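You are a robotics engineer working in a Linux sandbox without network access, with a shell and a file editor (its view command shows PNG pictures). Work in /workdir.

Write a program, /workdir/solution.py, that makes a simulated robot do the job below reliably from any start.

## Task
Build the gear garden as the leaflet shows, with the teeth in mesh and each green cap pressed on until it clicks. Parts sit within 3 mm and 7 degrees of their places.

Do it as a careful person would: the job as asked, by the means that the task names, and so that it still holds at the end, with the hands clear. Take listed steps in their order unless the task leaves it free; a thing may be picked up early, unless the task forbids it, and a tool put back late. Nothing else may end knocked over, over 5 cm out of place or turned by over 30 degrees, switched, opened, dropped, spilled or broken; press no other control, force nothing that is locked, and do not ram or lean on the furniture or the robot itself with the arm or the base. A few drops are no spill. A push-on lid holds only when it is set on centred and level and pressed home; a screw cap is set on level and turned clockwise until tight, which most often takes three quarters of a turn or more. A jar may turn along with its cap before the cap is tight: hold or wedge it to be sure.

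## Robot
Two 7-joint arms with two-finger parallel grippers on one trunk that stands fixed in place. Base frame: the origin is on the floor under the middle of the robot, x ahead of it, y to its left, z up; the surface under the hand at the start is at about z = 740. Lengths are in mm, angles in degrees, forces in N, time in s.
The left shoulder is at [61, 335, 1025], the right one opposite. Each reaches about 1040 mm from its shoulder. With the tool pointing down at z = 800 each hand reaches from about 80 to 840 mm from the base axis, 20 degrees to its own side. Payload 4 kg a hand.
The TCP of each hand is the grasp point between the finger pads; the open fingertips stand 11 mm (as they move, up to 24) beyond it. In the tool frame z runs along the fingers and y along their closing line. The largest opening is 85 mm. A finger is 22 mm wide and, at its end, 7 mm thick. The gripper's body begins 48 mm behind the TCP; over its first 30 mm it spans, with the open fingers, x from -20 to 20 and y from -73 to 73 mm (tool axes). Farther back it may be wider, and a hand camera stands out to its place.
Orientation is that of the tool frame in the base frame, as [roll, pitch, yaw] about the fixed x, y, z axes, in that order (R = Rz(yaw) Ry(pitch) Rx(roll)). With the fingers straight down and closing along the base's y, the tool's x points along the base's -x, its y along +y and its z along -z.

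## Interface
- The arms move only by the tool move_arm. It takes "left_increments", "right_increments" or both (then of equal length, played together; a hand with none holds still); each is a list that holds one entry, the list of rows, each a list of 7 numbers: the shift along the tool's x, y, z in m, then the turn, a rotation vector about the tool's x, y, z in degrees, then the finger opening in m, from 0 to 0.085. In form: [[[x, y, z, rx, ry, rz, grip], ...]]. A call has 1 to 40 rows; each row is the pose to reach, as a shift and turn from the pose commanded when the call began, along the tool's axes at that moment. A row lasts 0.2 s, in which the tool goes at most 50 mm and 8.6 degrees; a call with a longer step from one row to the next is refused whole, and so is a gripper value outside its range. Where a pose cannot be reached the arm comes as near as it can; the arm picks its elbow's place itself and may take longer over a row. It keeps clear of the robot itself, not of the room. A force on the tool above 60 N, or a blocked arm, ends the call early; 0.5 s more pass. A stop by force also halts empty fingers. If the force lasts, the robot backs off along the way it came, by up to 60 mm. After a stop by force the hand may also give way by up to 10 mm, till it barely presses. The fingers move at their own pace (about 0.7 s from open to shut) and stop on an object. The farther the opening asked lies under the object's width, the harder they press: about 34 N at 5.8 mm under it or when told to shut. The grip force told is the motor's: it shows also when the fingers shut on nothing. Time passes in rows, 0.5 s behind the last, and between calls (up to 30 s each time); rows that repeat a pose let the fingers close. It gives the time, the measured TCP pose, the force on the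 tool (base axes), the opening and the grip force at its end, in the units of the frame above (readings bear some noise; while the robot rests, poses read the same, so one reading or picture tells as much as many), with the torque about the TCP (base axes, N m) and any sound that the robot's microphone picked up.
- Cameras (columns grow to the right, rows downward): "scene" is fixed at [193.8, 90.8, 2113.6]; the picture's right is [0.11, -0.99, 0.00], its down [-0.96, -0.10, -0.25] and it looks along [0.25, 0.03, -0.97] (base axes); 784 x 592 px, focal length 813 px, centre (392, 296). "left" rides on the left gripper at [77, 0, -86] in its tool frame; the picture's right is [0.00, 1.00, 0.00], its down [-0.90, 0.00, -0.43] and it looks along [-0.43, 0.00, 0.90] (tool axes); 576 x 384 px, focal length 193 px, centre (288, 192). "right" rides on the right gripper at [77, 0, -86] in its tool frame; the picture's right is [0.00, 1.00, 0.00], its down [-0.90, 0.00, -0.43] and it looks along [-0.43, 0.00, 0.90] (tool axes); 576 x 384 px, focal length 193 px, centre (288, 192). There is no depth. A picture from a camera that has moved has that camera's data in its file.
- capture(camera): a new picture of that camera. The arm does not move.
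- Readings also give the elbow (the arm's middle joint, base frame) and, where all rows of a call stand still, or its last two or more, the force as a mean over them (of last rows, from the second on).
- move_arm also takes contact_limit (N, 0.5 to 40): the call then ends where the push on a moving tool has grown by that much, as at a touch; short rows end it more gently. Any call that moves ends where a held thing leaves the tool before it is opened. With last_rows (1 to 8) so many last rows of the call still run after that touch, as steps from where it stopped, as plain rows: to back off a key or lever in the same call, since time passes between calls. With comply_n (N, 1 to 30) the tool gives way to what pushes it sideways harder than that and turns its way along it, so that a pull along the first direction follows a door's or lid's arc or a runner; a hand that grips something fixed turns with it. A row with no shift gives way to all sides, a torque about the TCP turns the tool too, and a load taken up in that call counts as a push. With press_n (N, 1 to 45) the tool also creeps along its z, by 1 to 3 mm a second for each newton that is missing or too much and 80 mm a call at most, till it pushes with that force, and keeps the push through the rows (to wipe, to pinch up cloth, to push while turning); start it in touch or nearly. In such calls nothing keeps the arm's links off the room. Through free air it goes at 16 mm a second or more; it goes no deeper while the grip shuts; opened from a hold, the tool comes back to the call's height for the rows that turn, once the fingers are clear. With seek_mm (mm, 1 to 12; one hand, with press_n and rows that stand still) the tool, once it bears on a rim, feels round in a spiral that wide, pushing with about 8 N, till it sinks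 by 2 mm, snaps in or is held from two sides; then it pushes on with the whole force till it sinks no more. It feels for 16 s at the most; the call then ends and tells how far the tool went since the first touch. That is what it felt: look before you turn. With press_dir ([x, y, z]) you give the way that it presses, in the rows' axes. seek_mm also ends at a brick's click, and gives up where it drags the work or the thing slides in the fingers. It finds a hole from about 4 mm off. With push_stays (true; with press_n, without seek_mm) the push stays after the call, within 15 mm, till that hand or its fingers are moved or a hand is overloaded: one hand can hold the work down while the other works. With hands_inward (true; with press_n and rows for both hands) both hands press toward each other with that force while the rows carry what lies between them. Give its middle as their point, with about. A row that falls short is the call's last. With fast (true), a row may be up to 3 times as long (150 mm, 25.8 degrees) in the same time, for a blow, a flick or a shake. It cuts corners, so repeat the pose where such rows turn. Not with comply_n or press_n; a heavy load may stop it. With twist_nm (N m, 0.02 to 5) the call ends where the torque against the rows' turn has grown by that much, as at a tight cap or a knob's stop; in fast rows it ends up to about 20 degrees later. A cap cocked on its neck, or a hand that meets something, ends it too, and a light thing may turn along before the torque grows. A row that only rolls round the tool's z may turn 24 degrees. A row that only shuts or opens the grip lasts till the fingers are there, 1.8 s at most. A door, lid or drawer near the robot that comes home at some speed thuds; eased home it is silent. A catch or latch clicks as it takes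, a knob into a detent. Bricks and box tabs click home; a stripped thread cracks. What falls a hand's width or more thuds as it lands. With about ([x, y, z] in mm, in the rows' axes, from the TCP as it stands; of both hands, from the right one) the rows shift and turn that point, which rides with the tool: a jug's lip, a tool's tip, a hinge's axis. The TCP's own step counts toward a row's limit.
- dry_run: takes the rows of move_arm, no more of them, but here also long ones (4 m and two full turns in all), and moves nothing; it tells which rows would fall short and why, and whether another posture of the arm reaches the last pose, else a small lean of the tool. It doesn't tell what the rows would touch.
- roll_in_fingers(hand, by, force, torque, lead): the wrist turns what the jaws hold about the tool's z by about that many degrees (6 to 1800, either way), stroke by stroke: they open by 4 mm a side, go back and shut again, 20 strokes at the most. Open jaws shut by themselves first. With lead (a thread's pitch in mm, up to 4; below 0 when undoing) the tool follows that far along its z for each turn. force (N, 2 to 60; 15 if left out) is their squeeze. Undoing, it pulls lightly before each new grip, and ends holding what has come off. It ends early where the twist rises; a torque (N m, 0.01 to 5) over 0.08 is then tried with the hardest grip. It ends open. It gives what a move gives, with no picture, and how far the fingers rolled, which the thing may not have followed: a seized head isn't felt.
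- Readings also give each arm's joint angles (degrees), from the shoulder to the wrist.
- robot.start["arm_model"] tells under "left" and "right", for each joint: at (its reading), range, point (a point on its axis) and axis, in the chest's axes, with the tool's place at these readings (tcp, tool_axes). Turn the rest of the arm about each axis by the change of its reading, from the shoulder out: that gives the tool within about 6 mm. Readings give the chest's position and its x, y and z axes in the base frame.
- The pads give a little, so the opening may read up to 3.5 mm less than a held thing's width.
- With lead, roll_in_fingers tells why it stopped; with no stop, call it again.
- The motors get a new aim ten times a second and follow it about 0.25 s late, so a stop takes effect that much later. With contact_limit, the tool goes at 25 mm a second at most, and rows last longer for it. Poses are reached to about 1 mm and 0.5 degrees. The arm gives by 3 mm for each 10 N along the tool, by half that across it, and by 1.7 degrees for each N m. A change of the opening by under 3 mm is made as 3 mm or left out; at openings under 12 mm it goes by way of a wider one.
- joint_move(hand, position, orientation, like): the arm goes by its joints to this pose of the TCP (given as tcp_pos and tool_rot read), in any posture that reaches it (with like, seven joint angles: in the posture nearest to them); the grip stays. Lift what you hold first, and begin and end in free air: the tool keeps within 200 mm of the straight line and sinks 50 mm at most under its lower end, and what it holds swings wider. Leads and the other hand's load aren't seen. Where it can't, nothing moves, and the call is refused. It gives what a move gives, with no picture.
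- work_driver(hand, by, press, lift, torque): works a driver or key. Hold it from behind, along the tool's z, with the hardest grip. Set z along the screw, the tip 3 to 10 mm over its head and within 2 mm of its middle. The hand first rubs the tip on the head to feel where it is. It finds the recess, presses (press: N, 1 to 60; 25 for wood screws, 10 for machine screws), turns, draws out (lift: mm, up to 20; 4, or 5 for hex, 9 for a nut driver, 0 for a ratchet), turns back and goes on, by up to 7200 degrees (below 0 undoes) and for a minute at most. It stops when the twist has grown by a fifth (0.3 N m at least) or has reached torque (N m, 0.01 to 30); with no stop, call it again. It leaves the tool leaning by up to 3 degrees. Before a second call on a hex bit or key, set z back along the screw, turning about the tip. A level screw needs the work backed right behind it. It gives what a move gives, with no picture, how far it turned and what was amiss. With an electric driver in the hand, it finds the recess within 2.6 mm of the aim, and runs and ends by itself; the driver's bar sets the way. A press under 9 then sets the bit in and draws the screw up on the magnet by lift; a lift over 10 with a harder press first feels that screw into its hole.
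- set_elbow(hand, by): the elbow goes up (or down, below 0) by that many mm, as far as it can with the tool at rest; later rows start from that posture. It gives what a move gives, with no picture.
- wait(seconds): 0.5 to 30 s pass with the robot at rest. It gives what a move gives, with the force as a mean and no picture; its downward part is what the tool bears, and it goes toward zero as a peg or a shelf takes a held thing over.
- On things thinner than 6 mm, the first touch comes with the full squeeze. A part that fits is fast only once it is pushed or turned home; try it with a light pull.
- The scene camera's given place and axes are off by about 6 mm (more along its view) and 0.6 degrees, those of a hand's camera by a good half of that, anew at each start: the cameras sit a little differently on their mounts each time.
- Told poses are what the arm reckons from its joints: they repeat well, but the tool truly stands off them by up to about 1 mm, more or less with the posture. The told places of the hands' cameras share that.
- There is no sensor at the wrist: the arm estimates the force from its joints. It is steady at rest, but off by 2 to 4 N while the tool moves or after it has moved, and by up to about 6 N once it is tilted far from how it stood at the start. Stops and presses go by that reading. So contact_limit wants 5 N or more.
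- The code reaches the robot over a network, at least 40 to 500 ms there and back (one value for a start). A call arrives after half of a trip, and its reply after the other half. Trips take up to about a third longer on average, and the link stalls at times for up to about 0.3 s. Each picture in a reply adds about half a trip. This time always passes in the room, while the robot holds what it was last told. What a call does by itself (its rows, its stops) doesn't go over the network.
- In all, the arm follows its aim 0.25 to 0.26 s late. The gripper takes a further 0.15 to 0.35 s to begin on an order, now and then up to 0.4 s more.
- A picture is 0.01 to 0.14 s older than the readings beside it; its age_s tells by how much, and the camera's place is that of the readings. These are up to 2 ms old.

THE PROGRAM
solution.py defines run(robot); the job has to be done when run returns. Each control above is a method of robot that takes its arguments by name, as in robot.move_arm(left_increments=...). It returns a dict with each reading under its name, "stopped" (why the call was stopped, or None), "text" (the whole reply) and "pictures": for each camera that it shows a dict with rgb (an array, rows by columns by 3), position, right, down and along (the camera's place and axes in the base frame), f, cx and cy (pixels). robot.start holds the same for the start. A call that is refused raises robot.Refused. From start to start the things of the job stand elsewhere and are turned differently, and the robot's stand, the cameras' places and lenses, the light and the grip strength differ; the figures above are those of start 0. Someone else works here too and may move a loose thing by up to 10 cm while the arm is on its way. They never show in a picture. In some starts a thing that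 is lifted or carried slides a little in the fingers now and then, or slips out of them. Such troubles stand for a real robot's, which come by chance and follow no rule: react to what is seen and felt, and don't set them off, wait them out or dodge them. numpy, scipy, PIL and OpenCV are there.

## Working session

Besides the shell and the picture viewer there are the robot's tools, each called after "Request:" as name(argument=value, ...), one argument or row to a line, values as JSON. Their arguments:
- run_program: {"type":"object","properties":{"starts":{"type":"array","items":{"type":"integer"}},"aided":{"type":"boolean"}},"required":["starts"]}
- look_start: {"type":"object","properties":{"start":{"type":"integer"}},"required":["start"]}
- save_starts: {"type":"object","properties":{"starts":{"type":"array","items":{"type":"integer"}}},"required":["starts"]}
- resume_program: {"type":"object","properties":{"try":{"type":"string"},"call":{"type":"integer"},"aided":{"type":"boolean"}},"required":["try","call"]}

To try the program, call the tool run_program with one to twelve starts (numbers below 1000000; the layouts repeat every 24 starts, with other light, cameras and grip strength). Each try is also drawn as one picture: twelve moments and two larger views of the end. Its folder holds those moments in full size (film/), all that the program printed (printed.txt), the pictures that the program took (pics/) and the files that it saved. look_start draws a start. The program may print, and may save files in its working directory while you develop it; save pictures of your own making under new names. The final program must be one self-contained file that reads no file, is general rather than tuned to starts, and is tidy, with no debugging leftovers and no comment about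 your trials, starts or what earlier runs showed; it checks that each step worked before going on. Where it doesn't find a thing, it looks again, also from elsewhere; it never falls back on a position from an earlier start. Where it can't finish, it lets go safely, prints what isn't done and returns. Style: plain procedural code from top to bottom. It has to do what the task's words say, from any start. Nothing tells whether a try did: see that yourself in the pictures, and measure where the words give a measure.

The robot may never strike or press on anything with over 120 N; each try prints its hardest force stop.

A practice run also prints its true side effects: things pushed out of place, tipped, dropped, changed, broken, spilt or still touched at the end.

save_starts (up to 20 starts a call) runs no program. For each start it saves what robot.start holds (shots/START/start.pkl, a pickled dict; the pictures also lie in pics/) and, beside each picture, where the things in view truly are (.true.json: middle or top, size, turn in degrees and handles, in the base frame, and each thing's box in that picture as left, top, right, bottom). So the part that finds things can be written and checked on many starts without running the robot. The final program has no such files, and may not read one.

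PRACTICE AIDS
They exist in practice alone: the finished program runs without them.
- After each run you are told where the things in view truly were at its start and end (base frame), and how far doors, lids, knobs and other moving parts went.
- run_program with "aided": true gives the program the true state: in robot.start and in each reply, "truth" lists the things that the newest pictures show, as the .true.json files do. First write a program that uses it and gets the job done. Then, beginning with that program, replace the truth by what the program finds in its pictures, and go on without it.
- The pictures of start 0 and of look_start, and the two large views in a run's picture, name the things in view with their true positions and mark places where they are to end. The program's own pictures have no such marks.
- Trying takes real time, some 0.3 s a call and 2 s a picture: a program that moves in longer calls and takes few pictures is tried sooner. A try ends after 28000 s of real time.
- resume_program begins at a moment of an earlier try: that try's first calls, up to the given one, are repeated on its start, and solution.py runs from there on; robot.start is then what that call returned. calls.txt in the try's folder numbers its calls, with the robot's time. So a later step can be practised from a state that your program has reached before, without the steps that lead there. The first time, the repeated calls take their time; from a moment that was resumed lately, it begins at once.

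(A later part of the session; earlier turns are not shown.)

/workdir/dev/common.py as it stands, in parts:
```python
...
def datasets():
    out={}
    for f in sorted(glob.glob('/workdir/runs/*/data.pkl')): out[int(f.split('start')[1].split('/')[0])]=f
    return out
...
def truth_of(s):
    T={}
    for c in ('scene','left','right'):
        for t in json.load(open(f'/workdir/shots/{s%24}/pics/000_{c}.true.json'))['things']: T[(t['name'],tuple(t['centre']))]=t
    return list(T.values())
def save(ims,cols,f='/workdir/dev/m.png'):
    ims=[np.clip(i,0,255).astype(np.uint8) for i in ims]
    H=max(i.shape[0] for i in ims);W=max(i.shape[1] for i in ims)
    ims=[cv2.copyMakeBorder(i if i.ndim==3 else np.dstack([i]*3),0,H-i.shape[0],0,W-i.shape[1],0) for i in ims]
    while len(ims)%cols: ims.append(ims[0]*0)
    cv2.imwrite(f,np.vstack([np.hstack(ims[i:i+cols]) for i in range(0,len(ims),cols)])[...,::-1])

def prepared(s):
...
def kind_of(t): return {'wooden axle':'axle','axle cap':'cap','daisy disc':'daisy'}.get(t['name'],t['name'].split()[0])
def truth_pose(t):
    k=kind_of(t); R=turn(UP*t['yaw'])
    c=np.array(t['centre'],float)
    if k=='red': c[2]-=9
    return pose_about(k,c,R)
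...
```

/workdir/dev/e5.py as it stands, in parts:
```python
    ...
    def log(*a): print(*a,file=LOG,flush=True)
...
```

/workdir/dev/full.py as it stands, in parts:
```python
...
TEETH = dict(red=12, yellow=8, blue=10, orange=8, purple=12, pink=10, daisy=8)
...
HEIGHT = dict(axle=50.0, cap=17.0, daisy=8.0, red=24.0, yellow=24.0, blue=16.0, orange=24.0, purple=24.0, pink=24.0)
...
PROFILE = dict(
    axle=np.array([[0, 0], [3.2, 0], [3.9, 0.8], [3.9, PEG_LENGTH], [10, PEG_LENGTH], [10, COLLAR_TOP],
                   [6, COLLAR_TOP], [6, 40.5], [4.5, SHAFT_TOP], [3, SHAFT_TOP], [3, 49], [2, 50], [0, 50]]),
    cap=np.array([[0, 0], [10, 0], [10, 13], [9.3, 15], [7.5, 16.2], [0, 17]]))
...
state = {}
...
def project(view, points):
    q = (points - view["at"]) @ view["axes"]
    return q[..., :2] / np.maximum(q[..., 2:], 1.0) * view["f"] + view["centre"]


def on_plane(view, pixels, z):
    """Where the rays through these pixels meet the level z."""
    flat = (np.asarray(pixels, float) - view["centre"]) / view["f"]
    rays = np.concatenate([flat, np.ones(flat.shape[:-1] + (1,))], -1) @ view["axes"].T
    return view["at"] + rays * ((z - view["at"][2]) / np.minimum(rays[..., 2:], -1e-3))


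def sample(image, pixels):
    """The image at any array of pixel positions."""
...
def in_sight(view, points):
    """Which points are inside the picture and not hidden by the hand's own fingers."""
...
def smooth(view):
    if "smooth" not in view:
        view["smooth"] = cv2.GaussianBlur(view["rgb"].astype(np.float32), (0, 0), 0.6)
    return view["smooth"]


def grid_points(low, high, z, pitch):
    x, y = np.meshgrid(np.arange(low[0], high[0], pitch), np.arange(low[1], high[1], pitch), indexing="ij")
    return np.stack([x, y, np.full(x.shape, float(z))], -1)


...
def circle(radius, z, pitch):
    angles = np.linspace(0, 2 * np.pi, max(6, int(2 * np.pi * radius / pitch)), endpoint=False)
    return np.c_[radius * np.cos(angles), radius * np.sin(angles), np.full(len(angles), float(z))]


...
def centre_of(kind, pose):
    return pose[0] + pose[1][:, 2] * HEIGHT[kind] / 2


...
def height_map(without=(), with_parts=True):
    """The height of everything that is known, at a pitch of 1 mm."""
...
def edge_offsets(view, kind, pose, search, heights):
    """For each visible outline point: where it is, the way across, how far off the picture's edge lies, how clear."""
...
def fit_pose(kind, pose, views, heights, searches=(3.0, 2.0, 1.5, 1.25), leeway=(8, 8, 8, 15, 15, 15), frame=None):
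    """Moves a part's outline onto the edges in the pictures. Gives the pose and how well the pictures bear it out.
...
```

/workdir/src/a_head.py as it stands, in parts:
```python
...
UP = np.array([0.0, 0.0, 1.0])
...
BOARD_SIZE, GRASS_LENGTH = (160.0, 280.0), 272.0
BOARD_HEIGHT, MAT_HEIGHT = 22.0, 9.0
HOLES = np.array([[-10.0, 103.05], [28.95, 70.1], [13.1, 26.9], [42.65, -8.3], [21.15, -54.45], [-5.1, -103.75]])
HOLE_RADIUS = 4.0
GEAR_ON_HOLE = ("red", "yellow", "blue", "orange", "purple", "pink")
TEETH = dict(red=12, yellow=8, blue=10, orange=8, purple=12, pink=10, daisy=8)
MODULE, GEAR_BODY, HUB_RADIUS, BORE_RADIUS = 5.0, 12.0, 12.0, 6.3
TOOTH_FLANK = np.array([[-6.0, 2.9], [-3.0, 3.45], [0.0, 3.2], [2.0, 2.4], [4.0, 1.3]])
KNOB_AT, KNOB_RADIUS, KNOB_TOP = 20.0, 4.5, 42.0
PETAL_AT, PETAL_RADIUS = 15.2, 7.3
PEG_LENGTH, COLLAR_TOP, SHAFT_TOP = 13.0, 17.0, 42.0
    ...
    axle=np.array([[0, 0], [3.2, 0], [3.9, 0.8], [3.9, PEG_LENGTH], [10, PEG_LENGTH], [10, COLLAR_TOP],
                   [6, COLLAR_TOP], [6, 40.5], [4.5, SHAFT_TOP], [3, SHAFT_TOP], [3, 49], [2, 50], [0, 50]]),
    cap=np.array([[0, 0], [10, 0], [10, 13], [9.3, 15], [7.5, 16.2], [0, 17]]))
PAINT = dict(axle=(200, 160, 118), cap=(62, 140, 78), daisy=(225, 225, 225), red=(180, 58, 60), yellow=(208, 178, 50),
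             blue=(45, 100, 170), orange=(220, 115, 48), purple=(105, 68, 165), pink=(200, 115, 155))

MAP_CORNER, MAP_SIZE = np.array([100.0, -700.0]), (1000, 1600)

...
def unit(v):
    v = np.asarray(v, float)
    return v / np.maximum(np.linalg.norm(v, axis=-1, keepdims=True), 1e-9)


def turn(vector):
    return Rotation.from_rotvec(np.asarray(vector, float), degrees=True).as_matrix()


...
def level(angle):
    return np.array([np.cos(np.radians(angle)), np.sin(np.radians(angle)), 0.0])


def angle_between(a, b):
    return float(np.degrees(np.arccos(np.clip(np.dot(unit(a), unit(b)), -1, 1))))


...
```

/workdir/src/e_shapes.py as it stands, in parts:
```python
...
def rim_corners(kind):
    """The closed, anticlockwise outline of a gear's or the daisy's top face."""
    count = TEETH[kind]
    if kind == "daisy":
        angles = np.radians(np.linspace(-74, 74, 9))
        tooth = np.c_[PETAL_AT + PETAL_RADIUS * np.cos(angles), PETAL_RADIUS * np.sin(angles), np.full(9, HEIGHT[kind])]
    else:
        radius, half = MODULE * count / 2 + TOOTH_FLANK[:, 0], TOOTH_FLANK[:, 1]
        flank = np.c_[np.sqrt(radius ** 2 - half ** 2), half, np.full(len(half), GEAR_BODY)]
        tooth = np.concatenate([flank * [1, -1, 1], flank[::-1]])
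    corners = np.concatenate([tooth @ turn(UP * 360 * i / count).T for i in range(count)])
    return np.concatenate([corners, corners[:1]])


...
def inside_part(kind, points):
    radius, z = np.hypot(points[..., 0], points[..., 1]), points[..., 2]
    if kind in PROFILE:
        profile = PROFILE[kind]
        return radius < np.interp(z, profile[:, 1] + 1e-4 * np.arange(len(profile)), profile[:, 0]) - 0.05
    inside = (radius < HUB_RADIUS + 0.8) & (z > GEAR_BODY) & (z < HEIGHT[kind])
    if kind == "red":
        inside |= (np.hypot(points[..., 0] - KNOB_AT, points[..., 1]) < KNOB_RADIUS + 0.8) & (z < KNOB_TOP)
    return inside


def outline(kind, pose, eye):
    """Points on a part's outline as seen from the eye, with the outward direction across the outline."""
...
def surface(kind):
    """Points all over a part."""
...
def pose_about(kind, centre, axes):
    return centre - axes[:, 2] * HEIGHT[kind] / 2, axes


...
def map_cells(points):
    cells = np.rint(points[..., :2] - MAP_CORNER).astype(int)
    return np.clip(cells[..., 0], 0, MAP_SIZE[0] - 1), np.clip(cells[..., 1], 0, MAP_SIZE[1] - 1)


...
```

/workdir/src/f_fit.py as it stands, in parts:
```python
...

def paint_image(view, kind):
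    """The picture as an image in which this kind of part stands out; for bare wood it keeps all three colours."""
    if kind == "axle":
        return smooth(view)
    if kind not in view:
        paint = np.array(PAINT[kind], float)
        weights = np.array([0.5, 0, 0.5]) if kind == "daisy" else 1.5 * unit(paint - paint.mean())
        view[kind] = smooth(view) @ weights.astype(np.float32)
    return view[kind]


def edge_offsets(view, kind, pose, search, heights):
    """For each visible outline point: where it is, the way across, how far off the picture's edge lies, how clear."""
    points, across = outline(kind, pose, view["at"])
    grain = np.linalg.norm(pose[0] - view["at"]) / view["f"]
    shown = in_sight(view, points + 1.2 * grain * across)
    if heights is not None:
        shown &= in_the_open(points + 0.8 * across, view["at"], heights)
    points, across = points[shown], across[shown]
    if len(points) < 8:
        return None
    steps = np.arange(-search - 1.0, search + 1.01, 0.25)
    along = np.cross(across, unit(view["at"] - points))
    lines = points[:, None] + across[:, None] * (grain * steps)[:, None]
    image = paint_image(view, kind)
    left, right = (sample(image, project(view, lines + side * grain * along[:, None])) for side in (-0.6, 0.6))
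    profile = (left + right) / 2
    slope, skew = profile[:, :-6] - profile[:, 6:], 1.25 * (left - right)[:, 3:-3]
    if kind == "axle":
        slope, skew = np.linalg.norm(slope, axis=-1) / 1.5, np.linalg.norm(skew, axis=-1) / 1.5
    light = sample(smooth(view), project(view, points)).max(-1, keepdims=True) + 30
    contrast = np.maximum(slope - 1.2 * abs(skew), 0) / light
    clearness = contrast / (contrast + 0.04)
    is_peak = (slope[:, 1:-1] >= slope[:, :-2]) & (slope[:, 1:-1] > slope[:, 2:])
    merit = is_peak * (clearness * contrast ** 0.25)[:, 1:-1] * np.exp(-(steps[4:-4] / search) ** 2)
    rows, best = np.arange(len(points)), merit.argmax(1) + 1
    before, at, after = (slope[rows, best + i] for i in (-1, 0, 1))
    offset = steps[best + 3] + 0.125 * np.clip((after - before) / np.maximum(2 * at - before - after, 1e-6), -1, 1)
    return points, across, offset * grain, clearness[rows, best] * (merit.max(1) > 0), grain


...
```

View /workdir/dev/m.png

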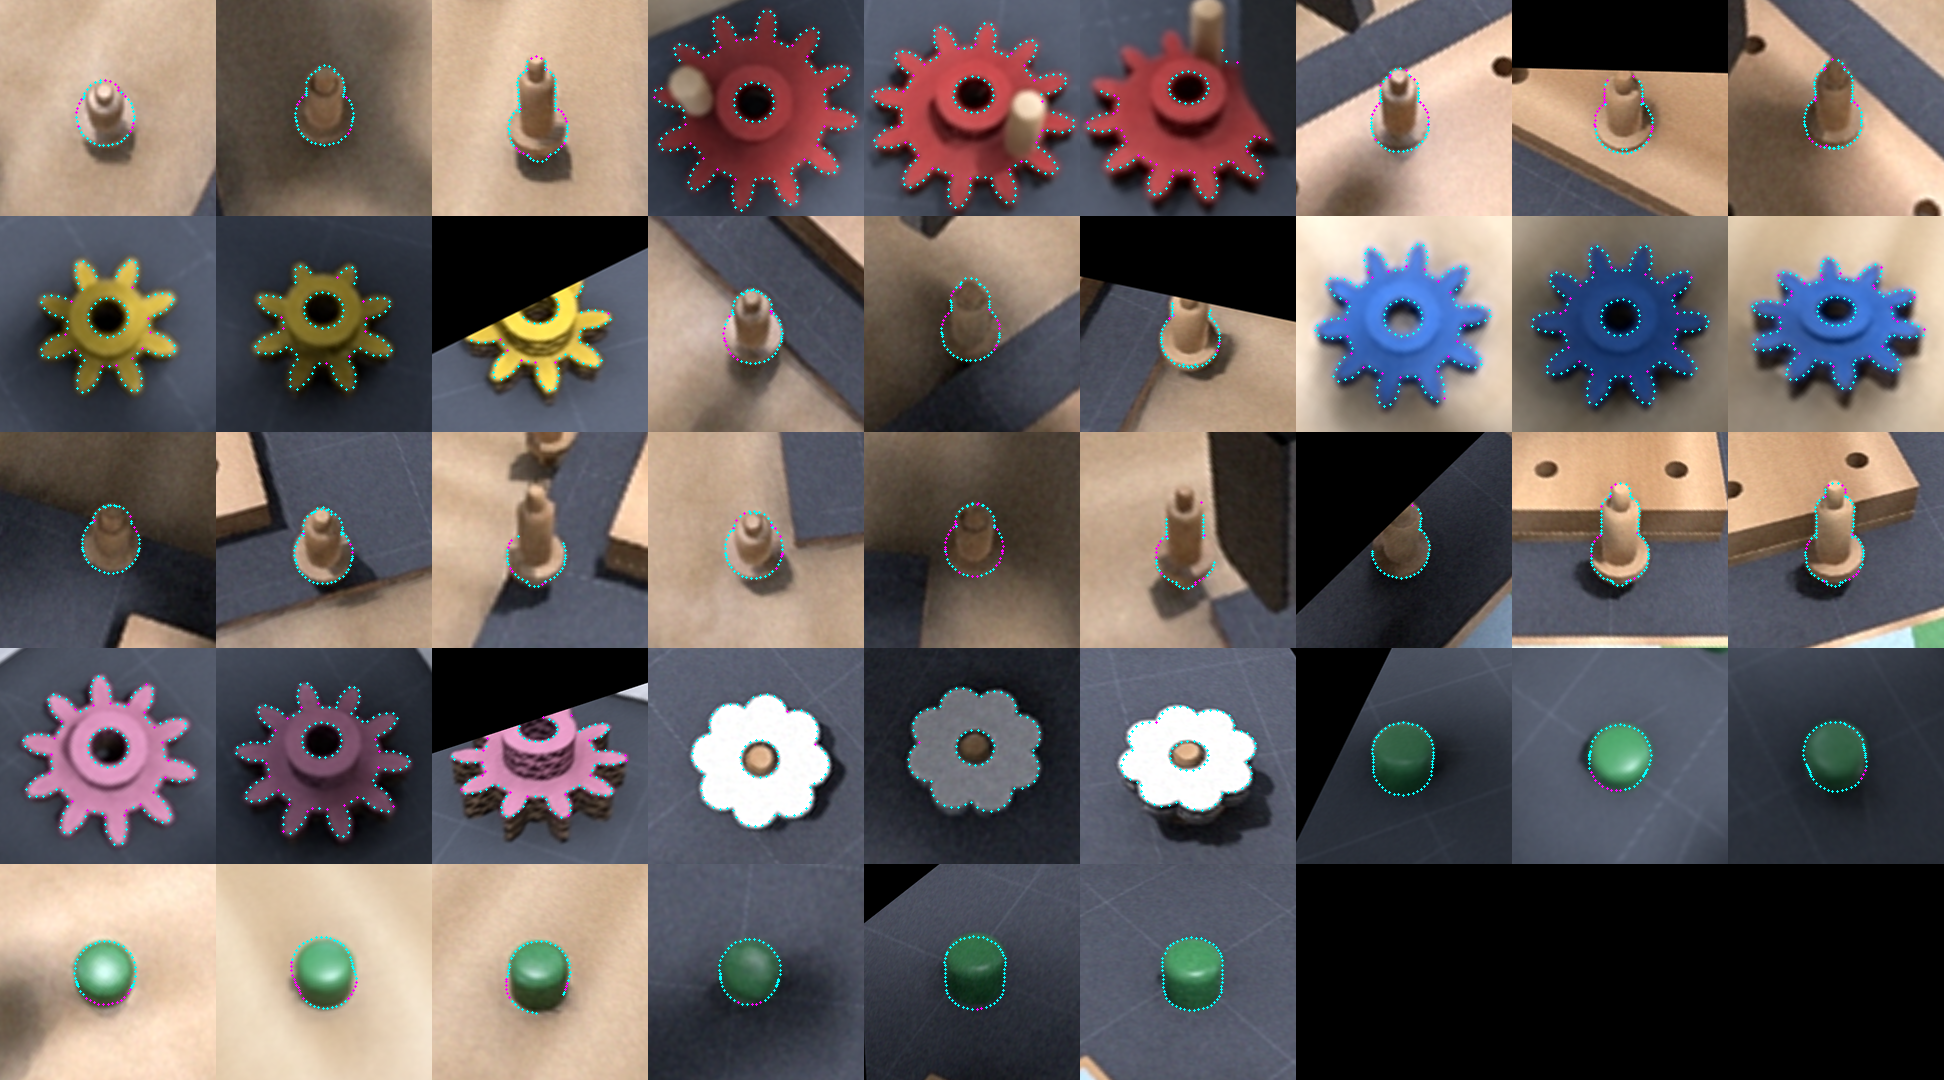

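```bash
cd /workdir/dev; cat > t15.py <<'EOF'
from common import *
import collections
C=collections.defaultdict(list); O=collections.defaultdict(list)
for s in datasets():
    d=prepared(s); H=height_map(); by=state['board'][0][1]
    def add(k,P,vs):
        for v in vs:
            m=in_sight(v,P); C[k]+=list(sample(smooth(v),project(v,P))[m])
    add('table',grid_points((300,by-400),(340,by+400),740,20).reshape(-1,3),d['survey'])
    add('mat',grid_points((790,by-300),(825,by+300),749,20).reshape(-1,3),d['survey'])
    add('sky',grid_points((650,by-120),(665,by+120),771,10).reshape(-1,3),d['survey'])
    add('grass',grid_points((521,by-120),(523,by+120),771,10).reshape(-1,3),d['survey'])
    add('rack',grid_points((545,by-310),(560,by-220),770,10).reshape(-1,3),d['survey'])
    for t in truth_of(s):
        k=kind_of(t)
        if t['tilt']>3 or k=='gears': continue
        pose=truth_pose(t); c=centre_of(k,pose)
        vs=sorted([v for v in d['survey']+d['cal'] if in_sight(v,c)],key=lambda v:np.linalg.norm(v['at']-c))[:4]
        p,sup=fit_pose(k,pose,vs,H,leeway=(8,8,8,.1,.1,15))
        P={'axle':circle(2,38,2),'cap':circle(5,14,3),'daisy':circle(14,8,8)}.get(k)
        if P is None: P=circle(9.5,HEIGHT[k],6)
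        add(k,p[0]+P@p[1].T,vs)
        for v in vs:
            e=edge_offsets(v,k,p,1.5,H)
            if e is None: continue
            q=(e[0]-p[0])@p[1]
            for a,o,cl in zip(q,e[2],e[3]):
                if cl>.5:
                    r=np.hypot(a[0],a[1])
                    if k in PROFILE: O[k,round(a[2]/2)*2,round(r)].append(o)
                    elif k=='daisy': O[k,0,round(r)].append(o)
                    else: O['gear',0,-99 if r<7 else round(r-2.5*TEETH[k])].append(o)
for k,c in C.items():
    c=np.array(c)+8; u=np.log(c[:,0]/c[:,1]); v=np.log(c[:,1]/c[:,2]); q=[2,50,98]
    print(k.ljust(7),'u',np.percentile(u,q),'v',np.percentile(v,q),'max',np.percentile(c.max(1)-8,q),np.median(c-8,0))
print([(k,round(float(np.median(o)),2)) for k,o in sorted(O.items()) if len(o)>30])
EOF
python t15.py
```

```text
table   u [0.06 0.12 0.18] v [0.11 0.17 0.27] max [164.02 225.98 254.84] [225.98 197.9  163.07]
mat     u [-0.11 -0.05  0.29] v [-0.21 -0.12 -0.06] max [ 43.1  102.3  151.46] [ 85.26  89.96 102.27]
sky     u [-0.2  -0.13 -0.07] v [-0.16 -0.04  0.  ] max [167.94 254.24 255.  ] [212.26 243.06 254.18]
grass   u [-0.52 -0.47 -0.38] v [0.29 0.41 0.5 ] max [132.2  197.2  225.31] [119.8  197.2  127.48]
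rack    u [0.12 0.19 0.24] v [0.11 0.25 0.34] max [ 96.49 218.21 245.68] [218.21 175.59 132.93]
axle    u [0.14 0.22 0.3 ] v [0.12 0.27 0.39] max [ 84.95 139.65 234.82] [139.65 110.42  82.65]
red     u [0.82 0.91 0.98] v [-0.06 -0.01  0.06] max [120.92 190.54 215.91] [190.54  71.75  70.01]
yellow  u [0.08 0.15 0.2 ] v [0.76 0.94 1.06] max [127.79 218.69 254.8 ] [218.69 182.92  64.89]
blue    u [-0.62 -0.51 -0.45] v [-0.59 -0.52 -0.46] max [126.39 197.22 239.47] [ 66.86 117.34 197.22]
orange  u [0.36 0.48 0.55] v [0.47 0.56 0.68] max [145.5  243.64 254.32] [243.64 149.04  76.09]
purple  u [0.25 0.3  0.33] v [-0.73 -0.67 -0.6 ] max [124.1  166.23 182.84] [112.89  80.85 166.23]
pink    u [0.33 0.39 0.43] v [-0.25 -0.21 -0.16] max [124.04 233.47 254.76] [233.47 157.32 192.1 ]
daisy   u [-0.07 -0.    0.02] v [-0.09 -0.03  0.02] max [115.79 247.48 254.99] [232.24 237.71 242.64]
cap     u [-0.68 -0.54 -0.24] v [0.13 0.33 0.48] max [ 71.31 149.44 211.59] [ 80.74 149.44 102.12]
[(('axle', 0, 4), -0.33), (('axle', 12, 10), -0.17), (('axle', 14, 10), -0.11), (('axle', 16, 10), 0.01), (('axle', 18, 10), 0.0), (('axle', 26, 6), -0.35), (('axle', 28, 6), -0.24), (('axle', 30, 6), -0.19), (('axle', 32, 6), -0.13), (('axle', 34, 6), -0.11), (('axle', 36, 6), -0.08), (('axle', 38, 6), -0.04), (('axle', 40, 6), -0.06), (('axle', 46, 3), -0.04), (('axle', 48, 3), -0.16), (('axle', 50, 3), -0.24), (('cap', 0, 10), -0.57), (('cap', 2, 10), -0.76), (('cap', 4, 10), -0.58), (('cap', 6, 10), -0.54), (('cap', 8, 10), -0.44), (('cap', 10, 10), -0.32), (('cap', 12, 10), -0.21), (('cap', 14, 9), -0.13), (('cap', 14, 10), -0.14), (('cap', 16, 9), -0.13), (('daisy', 0, 6), 0.12), (('daisy', 0, 19), 0.13), (('daisy', 0, 20), 0.09), (('daisy', 0, 21), 0.16), (('daisy', 0, 22), 0.21), (('gear', 0, -99),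 0.45), (('gear', 0, -6), 0.77), (('gear', 0, -5), 0.05), (('gear', 0, -4), 0.02), (('gear', 0, -3), -0.03), (('gear', 0, -2), 0.03), (('gear', 0, -1), 0.05), (('gear', 0, 0), -0.03), (('gear', 0, 1), 0.04), (('gear', 0, 2), 0.03), (('gear', 0, 3), 0.05), (('gear', 0, 4), 0.02)]
```

```bash
cd /workdir && python - <<'EOF'
s=open('src/a_head.py').read()
a=s.index('PAINT = dict'); b=s.index('MAP_CORNER')
s=s[:a]+'''PAINT = dict(axle=(180, 145, 110), cap=(80, 150, 102), daisy=(232, 236, 240), red=(190, 72, 70), yellow=(218, 183, 65),
             blue=(67, 117, 197), orange=(243, 149, 76), purple=(113, 81, 166), pink=(233, 157, 192), mat=(85, 90, 102))

'''+s[b:]
s=s.replace("BOARD_HEIGHT, MAT_HEIGHT = 22.0, 9.0","BOARD_HEIGHT, MAT_HEIGHT, RACK_HEIGHT = 22.0, 9.0, 21.0")
s=s.replace("5.0, 12.0, 12.0, 6.3","5.0, 12.0, 12.0, 6.0").replace("[6, COLLAR_TOP], [6, 40.5]","[5.9, COLLAR_TOP], [5.9, 40.5]").replace("15.2, 7.3","15.2, 7.45")
open('src/a_head.py','w').write(s)
s=open('src/e_shapes.py').read()
s=s.replace("        tooth = np.concatenate([flank * [1, -1, 1], flank[::-1]])\n","        root = (radius[0] + 0.3) * level(180 / count) + GEAR_BODY * UP\n        tooth = np.concatenate([flank * [1, -1, 1], flank[::-1], [root]])\n")
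open('src/e_shapes.py','w').write(s)
s=open('src/f_fit.py').read()
a=s.index('def paint_image'); b=s.index('def edge_offsets')
s=s[:a]+'''def paint_image(view, kind):
    """The picture as an image in which this kind of part stands out; for turned parts it keeps three channels."""
    if kind not in view:
        paint = np.array(PAINT[kind], float)
        tint = unit(paint - paint.mean())
        if kind in PROFILE:
            weights = (np.eye(3) + (2.5 if kind == "cap" else 1.0) * np.outer(tint, tint)) / 1.5
        else:
            weights = np.array([0.5, 0, 0.5]) if kind == "daisy" else 1.5 * tint
        view[kind] = smooth(view) @ weights.astype(np.float32)
    return view[kind]


'''+s[b:]
s=s.replace('''    if kind == "axle":
        slope, skew = np.linalg.norm(slope, axis=-1) / 1.5, np.linalg.norm(skew, axis=-1) / 1.5''','''    if kind in PROFILE:
        slope, skew = np.linalg.norm(slope, axis=-1), np.linalg.norm(skew, axis=-1)''')
open('src/f_fit.py','w').write(s)
EOF
cat > src/g_find.py <<'EOF'
# ---------------------------------------------------------------- finding things

def tint_of(colours):
    logs = np.log(np.asarray(colours, np.float32) + 8)
    return logs[..., :2] - logs[..., 1:]


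def painted(view, kind):
    """Which pixels are nearer to this paint than to any other; the daisy and the mat differ in brightness only."""
    if "paints" not in view:
        tint = tint_of(cv2.GaussianBlur(smooth(view), (0, 0), 0.8))
        names = [name for name in PAINT if name != "daisy"]
        view["paints"] = names, np.argmin([np.square(tint - tint_of(PAINT[name])).sum(-1) for name in names], 0).astype(np.uint8)
    names, nearest = view["paints"]
    if kind not in ("daisy", "mat"):
        return nearest == names.index(kind)
    bright = smooth(view).min(-1)
    if kind == "mat":
        return (nearest == names.index("mat")) & (bright < 150)
    darkest = cv2.erode(cv2.blur(bright, (9, 9)), np.ones((51, 51)))
    return (nearest == names.index("mat")) & (bright > np.minimum(2.2 * darkest + 20, 160))


def share_seen_as(views, kind, points):
    """For each point, the share of the nearby views that show this paint there; -1 where none shows the point."""
    votes, count = np.zeros(points.shape[:-1]), np.zeros(points.shape[:-1])
    for view in views:
        near = np.linalg.norm((points - view["at"])[..., :2], axis=-1) < view["at"][2] - state["table"] + 10
        weight = in_sight(view, points[near])
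        votes[near] += weight * sample(painted(view, kind).astype(np.float32), project(view, points[near]))
        count[near] += weight
    return np.where(count > 0, votes / np.maximum(count, 1), -1)


def patches(mask, points, closing, opening):
    """The corners of a rectangle round each patch of the mask that is wider than the opening (in cells)."""
    mask = cv2.morphologyEx(mask.astype(np.uint8), cv2.MORPH_CLOSE, np.ones((closing, closing)))
    labels, count = ndimage.label(cv2.morphologyEx(mask, cv2.MORPH_OPEN, np.ones((opening, opening))))
    cells = sorted((points[labels == label][:, :2].astype(np.float32) for label in range(1, count + 1)), key=len)
    return [cv2.boxPoints(cv2.minAreaRect(patch)).astype(float) for patch in cells[::-1]]


def find_blocks(views):
    """Finds the big things that the hands have to keep off: the mat, the board, the rack and the leaflet."""
    table, board = state["table"], state["board"]
    corners = np.array([[1, 1, 0], [1, -1, 0], [-1, -1, 0], [-1, 1, 0]]) * [*BOARD_SIZE, 0] / 2
    blocks = [((board[0] + corners @ board[1].T)[:, :2], board[0][2])]
    points = grid_points(board[0][:2] - [350, 600], board[0][:2] + [420, 600], table + MAT_HEIGHT, 2.0)
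    beside_board = np.any(np.abs((points - board[0]) @ board[1])[..., :2] > np.array(BOARD_SIZE) / 2 + 6, -1)
    dark = share_seen_as(views, "mat", points)
    mats = patches(ndimage.binary_fill_holes(dark > 0.5) | ~beside_board, points, 27, 41)[:1]
    blocks += [(corners, table + MAT_HEIGHT) for corners in mats]
    on_mat = np.zeros(points.shape[:2], np.uint8)
    for corners in mats:
        cv2.fillConvexPoly(on_mat, np.rint((corners - points[0, 0, :2])[:, ::-1] / 2).astype(np.int32), 1)
    wood = share_seen_as(views, "axle", points + RACK_HEIGHT * UP)
    racks = patches((wood > 0.9) & beside_board & (cv2.erode(on_mat, np.ones((5, 5))) > 0), points, 1, 7)
    blocks += [(corners, table + MAT_HEIGHT + RACK_HEIGHT) for corners in racks
               if np.linalg.norm(corners - np.roll(corners, 1, 0), axis=1).min() > 50]
    paper = (dark >= 0) & (dark < 0.3) & (share_seen_as(views, "axle", points) < 0.3) & beside_board
    paper &= points[..., 0] > board[0][0] + BOARD_SIZE[0] / 2
    blocks += [(corners, table + LEAFLET_HEIGHT) for corners in patches(paper, points, 3, 9)
               if np.linalg.norm(corners - np.roll(corners, 1, 0), axis=1).max() > 200]
    state["blocks"] = blocks


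def slopes_of(view, kind):
    """The direction of the edge at each pixel, as long as the edge is clear (up to one)."""
    if ("slopes", kind) not in view:
        image = cv2.GaussianBlur(paint_image(view, kind), (0, 0), 0.8)
        slopes = np.stack([cv2.Sobel(image, -1, 1, 0), cv2.Sobel(image, -1, 0, 1)], -1) / 8
        if kind in PROFILE:
            strongest = np.square(slopes).sum(-1).argmax(-1)
            slopes = 1.4 * np.take_along_axis(slopes, strongest[..., None, None], 2)[:, :, 0]
        slopes /= smooth(view).max(-1, keepdims=True) + 30
        view["slopes", kind] = slopes / (np.linalg.norm(slopes, axis=-1, keepdims=True) + 0.02)
    return view["slopes", kind]


def seeds_in(view, kind):
    """Places on the table where this picture hints at a part of this kind."""
    z = state["table"] + 22
    grain = (view["at"][2] - z) / view["f"]
    hint = cv2.GaussianBlur(painted(view, kind).astype(np.float32), (0, 0), (4 if kind in PROFILE else 13) / grain)
    if kind == "axle":
        x, y = np.moveaxis(slopes_of(view, kind), -1, 0) * (hint > 0.3)
        xx, xy, yy = (cv2.GaussianBlur(v, (0, 0), 6 / grain) for v in (x * x, x * y, y * y))
        hint = 12 * ((xx + yy) / 2 - np.hypot((xx - yy) / 2, xy))
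    width = 2 * int(9 / grain) + 1
    rows, columns = np.nonzero((hint > 0.25) & (hint == cv2.dilate(hint, np.ones((width, width)))))
    places = on_plane(view, np.c_[columns, rows], z)
    steep = np.linalg.norm((places - view["at"])[:, :2], axis=1) < 0.85 * (view["at"][2] - z)
    around = in_sight(view, places[:, None] + circle(14, 0, 11)).all(1)
    return list(zip(hint[rows, columns][steep & around], places[steep & around]))


@cache
def resting_ways(kind):
    """Axes that a loose part may have, each with the height of its middle over the point that it rests on."""
    if kind in PROFILE:
        tilts, step = ((65, 82, 100, 117), 8) if kind == "axle" else ((90,), 15)
        ways = [np.eye(3)] + [turn([180, 0, 0])] * (kind == "cap")
        ways += [turn(UP * yaw) @ turn([0, tilt, 0]) for tilt in tilts for yaw in range(0, 360, step)]
    else:
        leans = [np.zeros(3)] + [tilt * level(yaw) for tilt in (15, 30) for yaw in range(0, 360, 45)]
        ways = [turn(lean) @ turn(UP * 360 * phase / 5 / TEETH[kind]) for lean in leans for phase in range(5)]
    return [(axes, -np.min((surface(kind) - UP * HEIGHT[kind] / 2) @ axes[2])) for axes in ways]


def likely_poses(kind, place, views, ground, radius=16.0):
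    """Tries all ways of resting at all spots near the place, and gives the best few poses."""
    spots = grid_points(place[:2] - radius, place[:2] + radius + 0.1, 0, 1.6 if kind in PROFILE else 2.0).reshape(-1, 3)
    levels = np.unique(ground[map_cells(grid_points(place[:2] - 36, place[:2] + 37, 0, 4.0))])
    levels = [float(z) for z in levels if z < state["table"] + 60]
    trials = []
    for axes, rest in resting_ways(kind):
        extra = [0.0]
        if axes[2, 2] > 0.99 and kind != "cap":
            extra = [0.0, -PEG_LENGTH] if kind == "axle" else [0.0, 6.0, 12.0]
        heights = np.array([z + rest + e for z in levels for e in extra if z + e >= state["table"] - 1])
        centres = (spots + UP * heights[:, None, None]).reshape(-1, 3)
        middle = np.array([*place[:2], heights.mean()])
        if kind in PROFILE:
            for view in views:
                pixels = project(view, centres).astype(int)
                mask = view.setdefault(("near", kind), None)
                if mask is None:
                    mask = view["near", kind] = cv2.dilate(painted(view, kind).astype(np.uint8), np.ones((1, 1) if kind == "axle" else (11, 11)))
                centres = centres[mask[pixels[:, 1].clip(0, mask.shape[0] - 1), pixels[:, 0].clip(0, mask.shape[1] - 1)] > 0]
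        if len(centres) == 0:
            continue
        total, count = np.zeros(len(centres)), 0
        for view in views:
            points, across = outline(kind, pose_about(kind, middle, axes), view["at"])
            shown = in_sight(view, points) & (np.arange(len(points)) % 2 == 0)
            pixels = project(view, points[shown])
            normals = unit(project(view, points[shown] + across[shown]) - pixels).astype(np.float32)
            slopes = slopes_of(view, kind)
            shifts = np.rint(project(view, centres) - project(view, middle)).astype(np.int32) @ [1, slopes.shape[1]]
            cells = shifts[:, None] + np.rint(pixels).astype(np.int32) @ [1, slopes.shape[1]]
            match = (slopes.view(np.complex64).take(cells, mode="clip") * (normals @ np.array([-1, 1j], np.complex64))).real
            total += np.square(match if kind in PROFILE else np.maximum(match, 0)).sum(1)
            count += len(pixels)
        trials.append((total.max() / (count + 10), pose_about(kind, centres[total.argmax()], axes)))
    trials.sort(key=lambda trial: -trial[0])
    chosen = []
    for _, pose in trials:
        if len(chosen) < 5 and all(angle_between(pose[1][:, 2], other[1][:, 2]) > 20 or
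                                   np.linalg.norm(pose[0] - other[0]) > 8 for other in chosen):
            chosen.append(pose)
    return chosen


def best_views(views, place, count=4):
    """The nearest views of a place, if possible all from one hand."""
    ring = place + circle(20, 0, 16)
    ranked = sorted(((np.linalg.norm(view["at"] - place) * (3 - 2 * in_sight(view, ring).mean()), i)
                     for i, view in enumerate(views) if in_sight(view, ring).mean() > 0.5))
    ranked = sorted((far + 70 * (views[i]["hand"] != views[ranked[0][1]]["hand"]), i) for far, i in ranked)
    return [views[i] for _, i in ranked[:count]]


EOF
sed -i 's/^HOLE_RADIUS = 4.0/HOLE_RADIUS = 4.0\nLEAFLET_HEIGHT = 260.0/' src/a_head.py
cd dev; cat > t16.py <<'EOF'
from common import *
ims=[]
for s in datasets():
    d=prepared(s); V=d['survey']; t0=time.time(); find_blocks(V); print('start',s,'%.1fs'%(time.time()-t0))
    for c,z in state['blocks']: print('  ',round(z),np.round(c).astype(int).tolist())
    y=state['board'][0][1]
    P=grid_points((250,y-600),(1000,y+600),752,1.5)[::-1,::-1]; best=np.full(P.shape[:2],1e9); im=np.zeros(P.shape,np.float32)
    for v in V:
        c=np.where(in_sight(v,P),np.linalg.norm(P-v['at'],axis=-1),1e9); m=c<best; best[m]=c[m]; im[m]=sample(smooth(v),project(v,P))[m]
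    im=np.ascontiguousarray(im); px=lambda p:(int((P[0,0,1]-p[1])/1.5),int((P[0,0,0]-p[0])/1.5))
    for c,z in state['blocks']: cv2.polylines(im,[np.array([px(p) for p in c])],True,(255,0,255),1)
    t0=time.time(); n={}
    for k in HEIGHT:
        S=[x for v in V for x in seeds_in(v,k)]; n[k]=len(S)
        for h,p in S: cv2.circle(im,px(p),2,(0,255,255) if k=='axle' else (255,0,0) if k=='daisy' else (0,0,0),-1)
    print(n,'%.1fs'%(time.time()-t0)); ims.append(im)
save(ims,2)
EOF
rm -f m.png; python t16.py
```

```text
start 10 3.5s
   771 [[675, 255], [675, -25], [515, -25], [515, 255]]
   749 [[469, -243], [891, -243], [891, 473], [469, 473]]
   770 [[505, -83], [505, -213], [589, -213], [589, -83]]
{'axle': 369, 'cap': 48, 'daisy': 128, 'red': 4, 'yellow': 3, 'blue': 4, 'orange': 4, 'purple': 3, 'pink': 4} 2.5s
start 19 3.1s
   771 [[676, 255], [676, -25], [516, -25], [516, 255]]
   749 [[468, -245], [886, -245], [886, 475], [468, 475]]
   770 [[506, -211], [590, -211], [590, -83], [506, -83]]
{'axle': 405, 'cap': 46, 'daisy': 71, 'red': 3, 'yellow': 4, 'blue': 3, 'orange': 4, 'purple': 2, 'pink': 2} 2.6s
start 23 3.2s
   771 [[675, 305], [675, 25], [515, 25], [515, 305]]
   749 [[469, 525], [469, -197], [887, -197], [887, 525]]
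   770 [[507, -163], [589, -163], [589, -35], [507, -35]]
{'axle': 407, 'cap': 46, 'daisy': 72, 'red': 4, 'yellow': 3, 'blue': 2, 'orange': 5, 'purple': 2, 'pink': 3} 2.2s
start 4 3.1s
   771 [[675, 305], [675, 25], [515, 25], [515, 305]]
   749 [[469, 525], [469, -195], [887, -195], [887, 525]]
   770 [[507, -33], [507, -161], [589, -161], [589, -33]]
{'axle': 377, 'cap': 54, 'daisy': 201, 'red': 5, 'yellow': 3, 'blue': 6, 'orange': 6, 'purple': 3, 'pink': 3} 2.3s
```

View /workdir/dev/m.png

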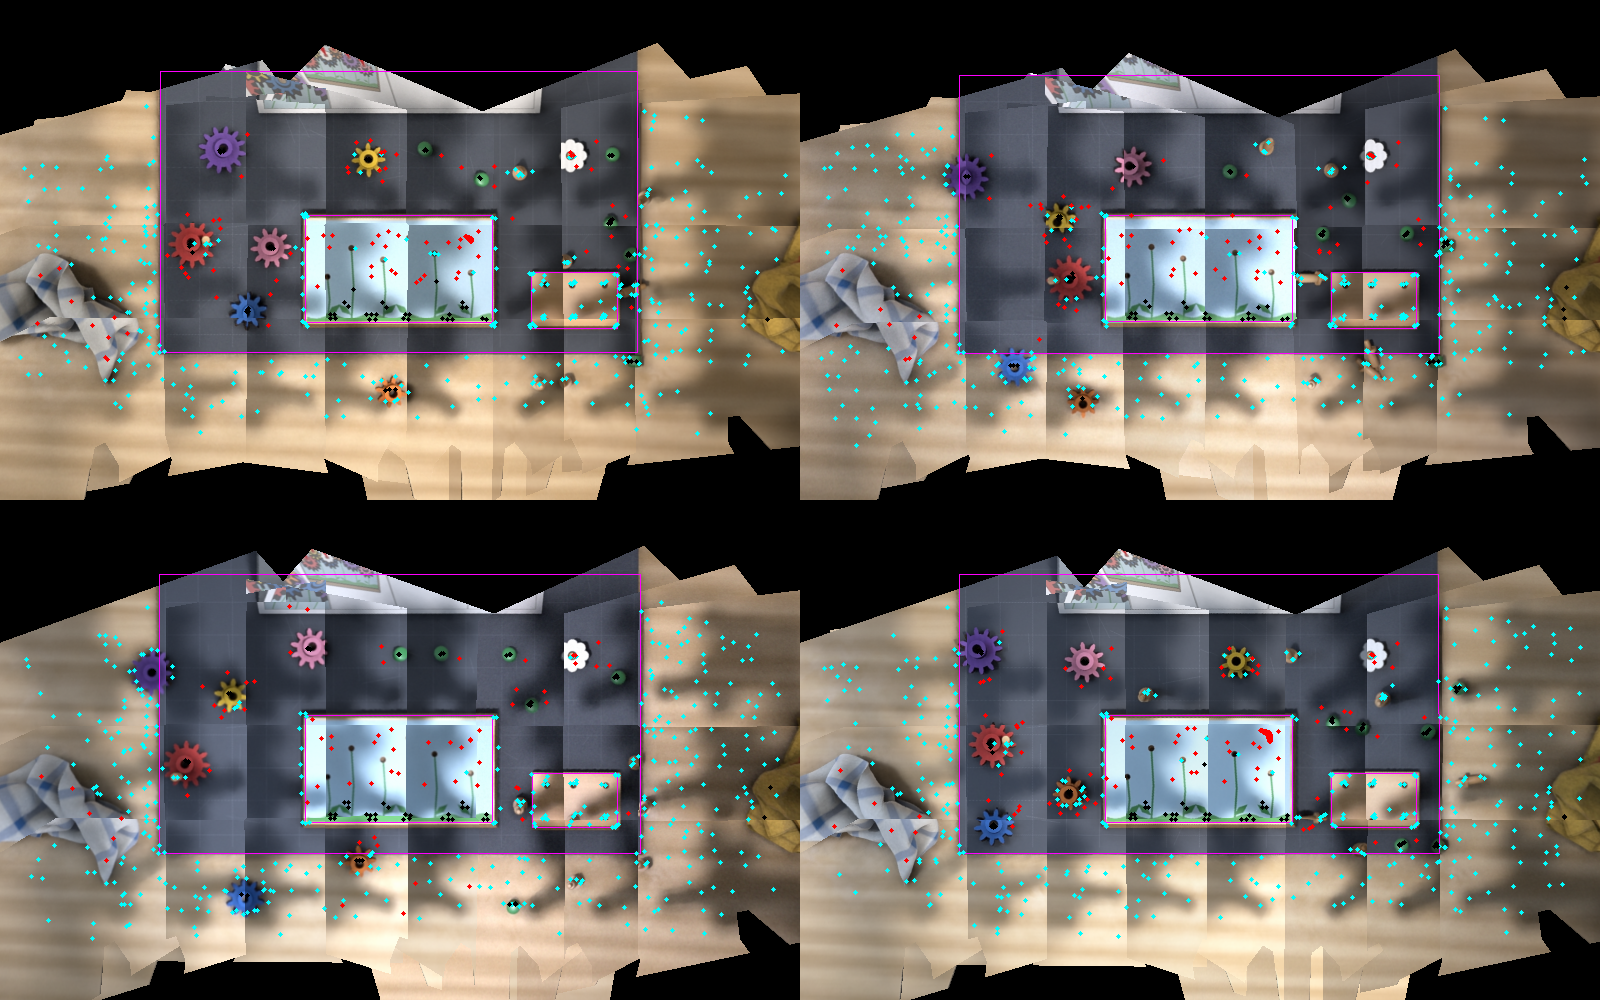

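```bash
cd /workdir && python - <<'EOF'
s=open('src/g_find.py').read()
a=s.index('    paper = (dark >= 0)'); b=s.index('    state["blocks"] = blocks')
s=s[:a]+'''    paper = (share_seen_as(views, "daisy", points) > 0.55) & (points[..., 0] > board[0][0] + BOARD_SIZE[0] / 2 + 20)
    for corners in patches(paper & (share_seen_as(views, "axle", points) < 0.5), points, 3, 3):
        if np.linalg.norm(corners - np.roll(corners, 1, 0), axis=1).max() > 200:
            behind = cv2.convexHull(np.concatenate([corners, corners + [200, 0]]).astype(np.float32))
            blocks.append((behind[:, 0].astype(float), table + LEAFLET_HEIGHT))
'''+s[b:]
a=s.index('def slopes_of'); b=s.index('@cache\ndef resting_ways')
s=s[:a]+'''def slopes_of(view, kind):
    """The direction of the sharp edge at each pixel, as long as the edge is clear (up to one)."""
    if ("slopes", kind) not in view:
        image = paint_image(view, kind)
        image = cv2.GaussianBlur(image, (0, 0), 0.7) - (kind in PROFILE) * cv2.GaussianBlur(image, (0, 0), 3.5)
        slopes = np.stack([cv2.Sobel(image, -1, 1, 0), cv2.Sobel(image, -1, 0, 1)], -1) / 8
        if kind in PROFILE:
            strongest = np.square(slopes).sum(-1).argmax(-1)
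            slopes = 1.6 * np.take_along_axis(slopes, strongest[..., None, None], 2)[:, :, 0]
        slopes /= smooth(view).max(-1, keepdims=True) + 30
        view["slopes", kind] = slopes / (np.linalg.norm(slopes, axis=-1, keepdims=True) + 0.025)
    return view["slopes", kind]


def hint_image(view, kind):
    """How much each pixel's surroundings look like a part of this kind: its paint or, for wood, its corners."""
    grain = (view["at"][2] - state["table"]) / view["f"]
    hint = cv2.GaussianBlur(painted(view, kind).astype(np.float32), (0, 0), (4 if kind in PROFILE else 12) / grain)
    if kind == "axle":
        x, y = np.moveaxis(slopes_of(view, kind), -1, 0) * (hint > 0.25)
        xx, xy, yy = (cv2.GaussianBlur(v, (0, 0), 7 / grain) for v in (x * x, x * y, y * y))
        hint = 10 * ((xx + yy) / 2 - np.hypot((xx - yy) / 2, xy))
    return hint


def seeds(views, kind, low, high):
    """Places where the pictures agree on a hint of such a part, the likeliest first."""
    points = grid_points(low, high, 0, 3.0) + UP * (state["table"] + np.array([10.0, 22.0, 38.0]))[:, None, None, None]
    total, count = np.zeros(points.shape[:-1]), np.zeros(points.shape[:-1])
    for view in views:
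        near = np.linalg.norm((points - view["at"])[..., :2], axis=-1) < view["at"][2] - state["table"]
        weight = in_sight(view, points[near]) / np.linalg.norm(points[near] - view["at"], axis=-1) ** 2
        total[near] += weight * np.log(sample(hint_image(view, kind), project(view, points[near])) + 0.03)
        count[near] += weight
    hint = np.where(count > 0, np.exp(total / np.maximum(count, 1e-12)), 0).max(0)
    peaks = (hint > 0.3) & (hint == ndimage.maximum_filter(hint, 7))
    return points[1][peaks][np.argsort(-hint[peaks])], hint


'''+s[b:]
open('src/g_find.py','w').write(s)
EOF
cd dev; cat > t16.py <<'EOF'
from common import *
ims=[]
for s in datasets():
    d=prepared(s); V=d['survey']; t0=time.time(); find_blocks(V+d['over']); print('start',s,'%.1fs'%(time.time()-t0))
    for c,z in state['blocks'][1:]: print('  ',round(z),np.round(c).astype(int).tolist())
    y=state['board'][0][1]
    P=grid_points((250,y-600),(1000,y+600),752,1.5)[::-1,::-1]; best=np.full(P.shape[:2],1e9); im=np.zeros(P.shape,np.float32)
    for v in V:
        c=np.where(in_sight(v,P),np.linalg.norm(P-v['at'],axis=-1),1e9); m=c<best; best[m]=c[m]; im[m]=sample(smooth(v),project(v,P))[m]
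    im=np.ascontiguousarray(im); px=lambda p:(int((P[0,0,1]-p[1])/1.5),int((P[0,0,0]-p[0])/1.5))
    for c,z in state['blocks']: cv2.polylines(im,[np.array([px(p) for p in c])],True,(255,0,255),1)
    t0=time.time(); n={}
    for k in HEIGHT:
        S,h=seeds(V,k,(300,y-520),(850,y+520)); n[k]=len(S)
        for p in S: cv2.circle(im,px(p),3,(0,255,255) if k=='axle' else (255,0,0) if k=='daisy' else (0,0,0),-1)
        for t in truth_of(s):
            if kind_of(t)==k:
                e=np.linalg.norm(S[:,:2]-t['centre'][:2],axis=1); p=S[e.argmin()]
                print('%s(#%d %.0fmm %.2f)'%(k,e.argmin(),e.min(),h[int((p[0]-300)/3+.5),int((p[1]-y+520)/3+.5)]),end=' ')
    print(n,'%.1fs'%(time.time()-t0)); ims.append(im)
save(ims,2)
EOF
rm -f m.png; python t16.py
```

```text
start 10 4.6s
   749 [[469, -243], [891, -243], [891, 473], [469, 473]]
   770 [[505, -83], [505, -213], [589, -213], [589, -83]]
   1000 [[831, 327], [831, -99], [1099, -99], [1099, 327]]
axle(#4 3mm 1.78) axle(#5 1mm 1.66) axle(#7 1mm 1.63) axle(#6 6mm 1.64) axle(#0 3mm 2.12) axle(#2 4mm 1.91) cap(#7 2mm 1.01) cap(#9 1mm 0.98) cap(#3 1mm 1.02) daisy(#23 5mm 0.78) red(#0 8mm 0.86) yellow(#0 1mm 0.80) blue(#0 1mm 0.83) orange(#0 1mm 0.76) purple(#0 5mm 0.96) pink(#0 1mm 0.93) {'axle': 59, 'cap': 11, 'daisy': 40, 'red': 2, 'yellow': 1, 'blue': 1, 'orange': 5, 'purple': 1, 'pink': 2} 6.7s
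start 19 3.6s
   749 [[470, -245], [886, -245], [886, 475], [470, 475]]
   770 [[506, -211], [590, -211], [590, -83], [506, -83]]
   1000 [[1086, 335], [832, 335], [832, -107], [1086, -107]]
axle(#2 14mm 1.94) axle(#1 11mm 2.21) axle(#0 15mm 2.25) axle(#3 3mm 1.93) axle(#6 2mm 1.81) axle(#5 3mm 1.85) cap(#9 1mm 0.95) cap(#6 2mm 0.99) cap(#7 1mm 0.99) daisy(#18 5mm 0.78) red(#0 7mm 0.93) yellow(#0 1mm 0.77) blue(#0 2mm 0.78) orange(#0 1mm 0.66) purple(#0 4mm 0.96) pink(#0 1mm 0.96) {'axle': 75, 'cap': 11, 'daisy': 30, 'red': 1, 'yellow': 1, 'blue': 1, 'orange': 5, 'purple': 1, 'pink': 2} 6.1s
start 23 3.7s
   749 [[469, 525], [469, -197], [891, -197], [891, 525]]
   770 [[507, -35], [507, -163], [589, -163], [589, -35]]
   1000 [[1101, 377], [831, 377], [831, -69], [1101, -69]]
axle(#3 0mm 1.81) axle(#14 3mm 1.33) axle(#4 2mm 1.76) axle(#1 3mm 1.84) axle(#2 5mm 1.82) axle(#0 4mm 2.05) cap(#4 1mm 1.02) cap(#10 3mm 0.79) cap(#9 3mm 0.98) daisy(#20 3mm 0.80) red(#0 10mm 0.89) yellow(#0 1mm 0.79) blue(#0 2mm 0.78) orange(#0 3mm 0.68) purple(#0 5mm 0.97) pink(#0 1mm 0.98) {'axle': 95, 'cap': 11, 'daisy': 38, 'red': 1, 'yellow': 1, 'blue': 1, 'orange': 4, 'purple': 1, 'pink': 2} 6.1s
start 4 3.7s
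   749 [[469, 525], [469, -195], [887, -195], [887, 525]]
   770 [[507, -161], [589, -161], [589, -33], [507, -33]]
   1000 [[1099, 377], [831, 377], [831, -65], [1099, -65]]
axle(#3 16mm 1.86) axle(#4 7mm 1.82) axle(#2 4mm 1.89) axle(#0 1mm 1.97) axle(#8 9mm 1.34) axle(#5 3mm 1.65) cap(#8 3mm 0.96) cap(#9 3mm 0.94) cap(#6 1mm 0.96) daisy(#27 5mm 0.80) red(#0 7mm 0.88) yellow(#0 3mm 0.75) blue(#0 2mm 0.83) orange(#0 3mm 0.75) purple(#0 3mm 0.96) pink(#0 3mm 0.94) {'axle': 57, 'cap': 11, 'daisy': 41, 'red': 1, 'yellow': 1, 'blue': 1, 'orange': 3, 'purple': 1, 'pink': 2} 6.1s
```

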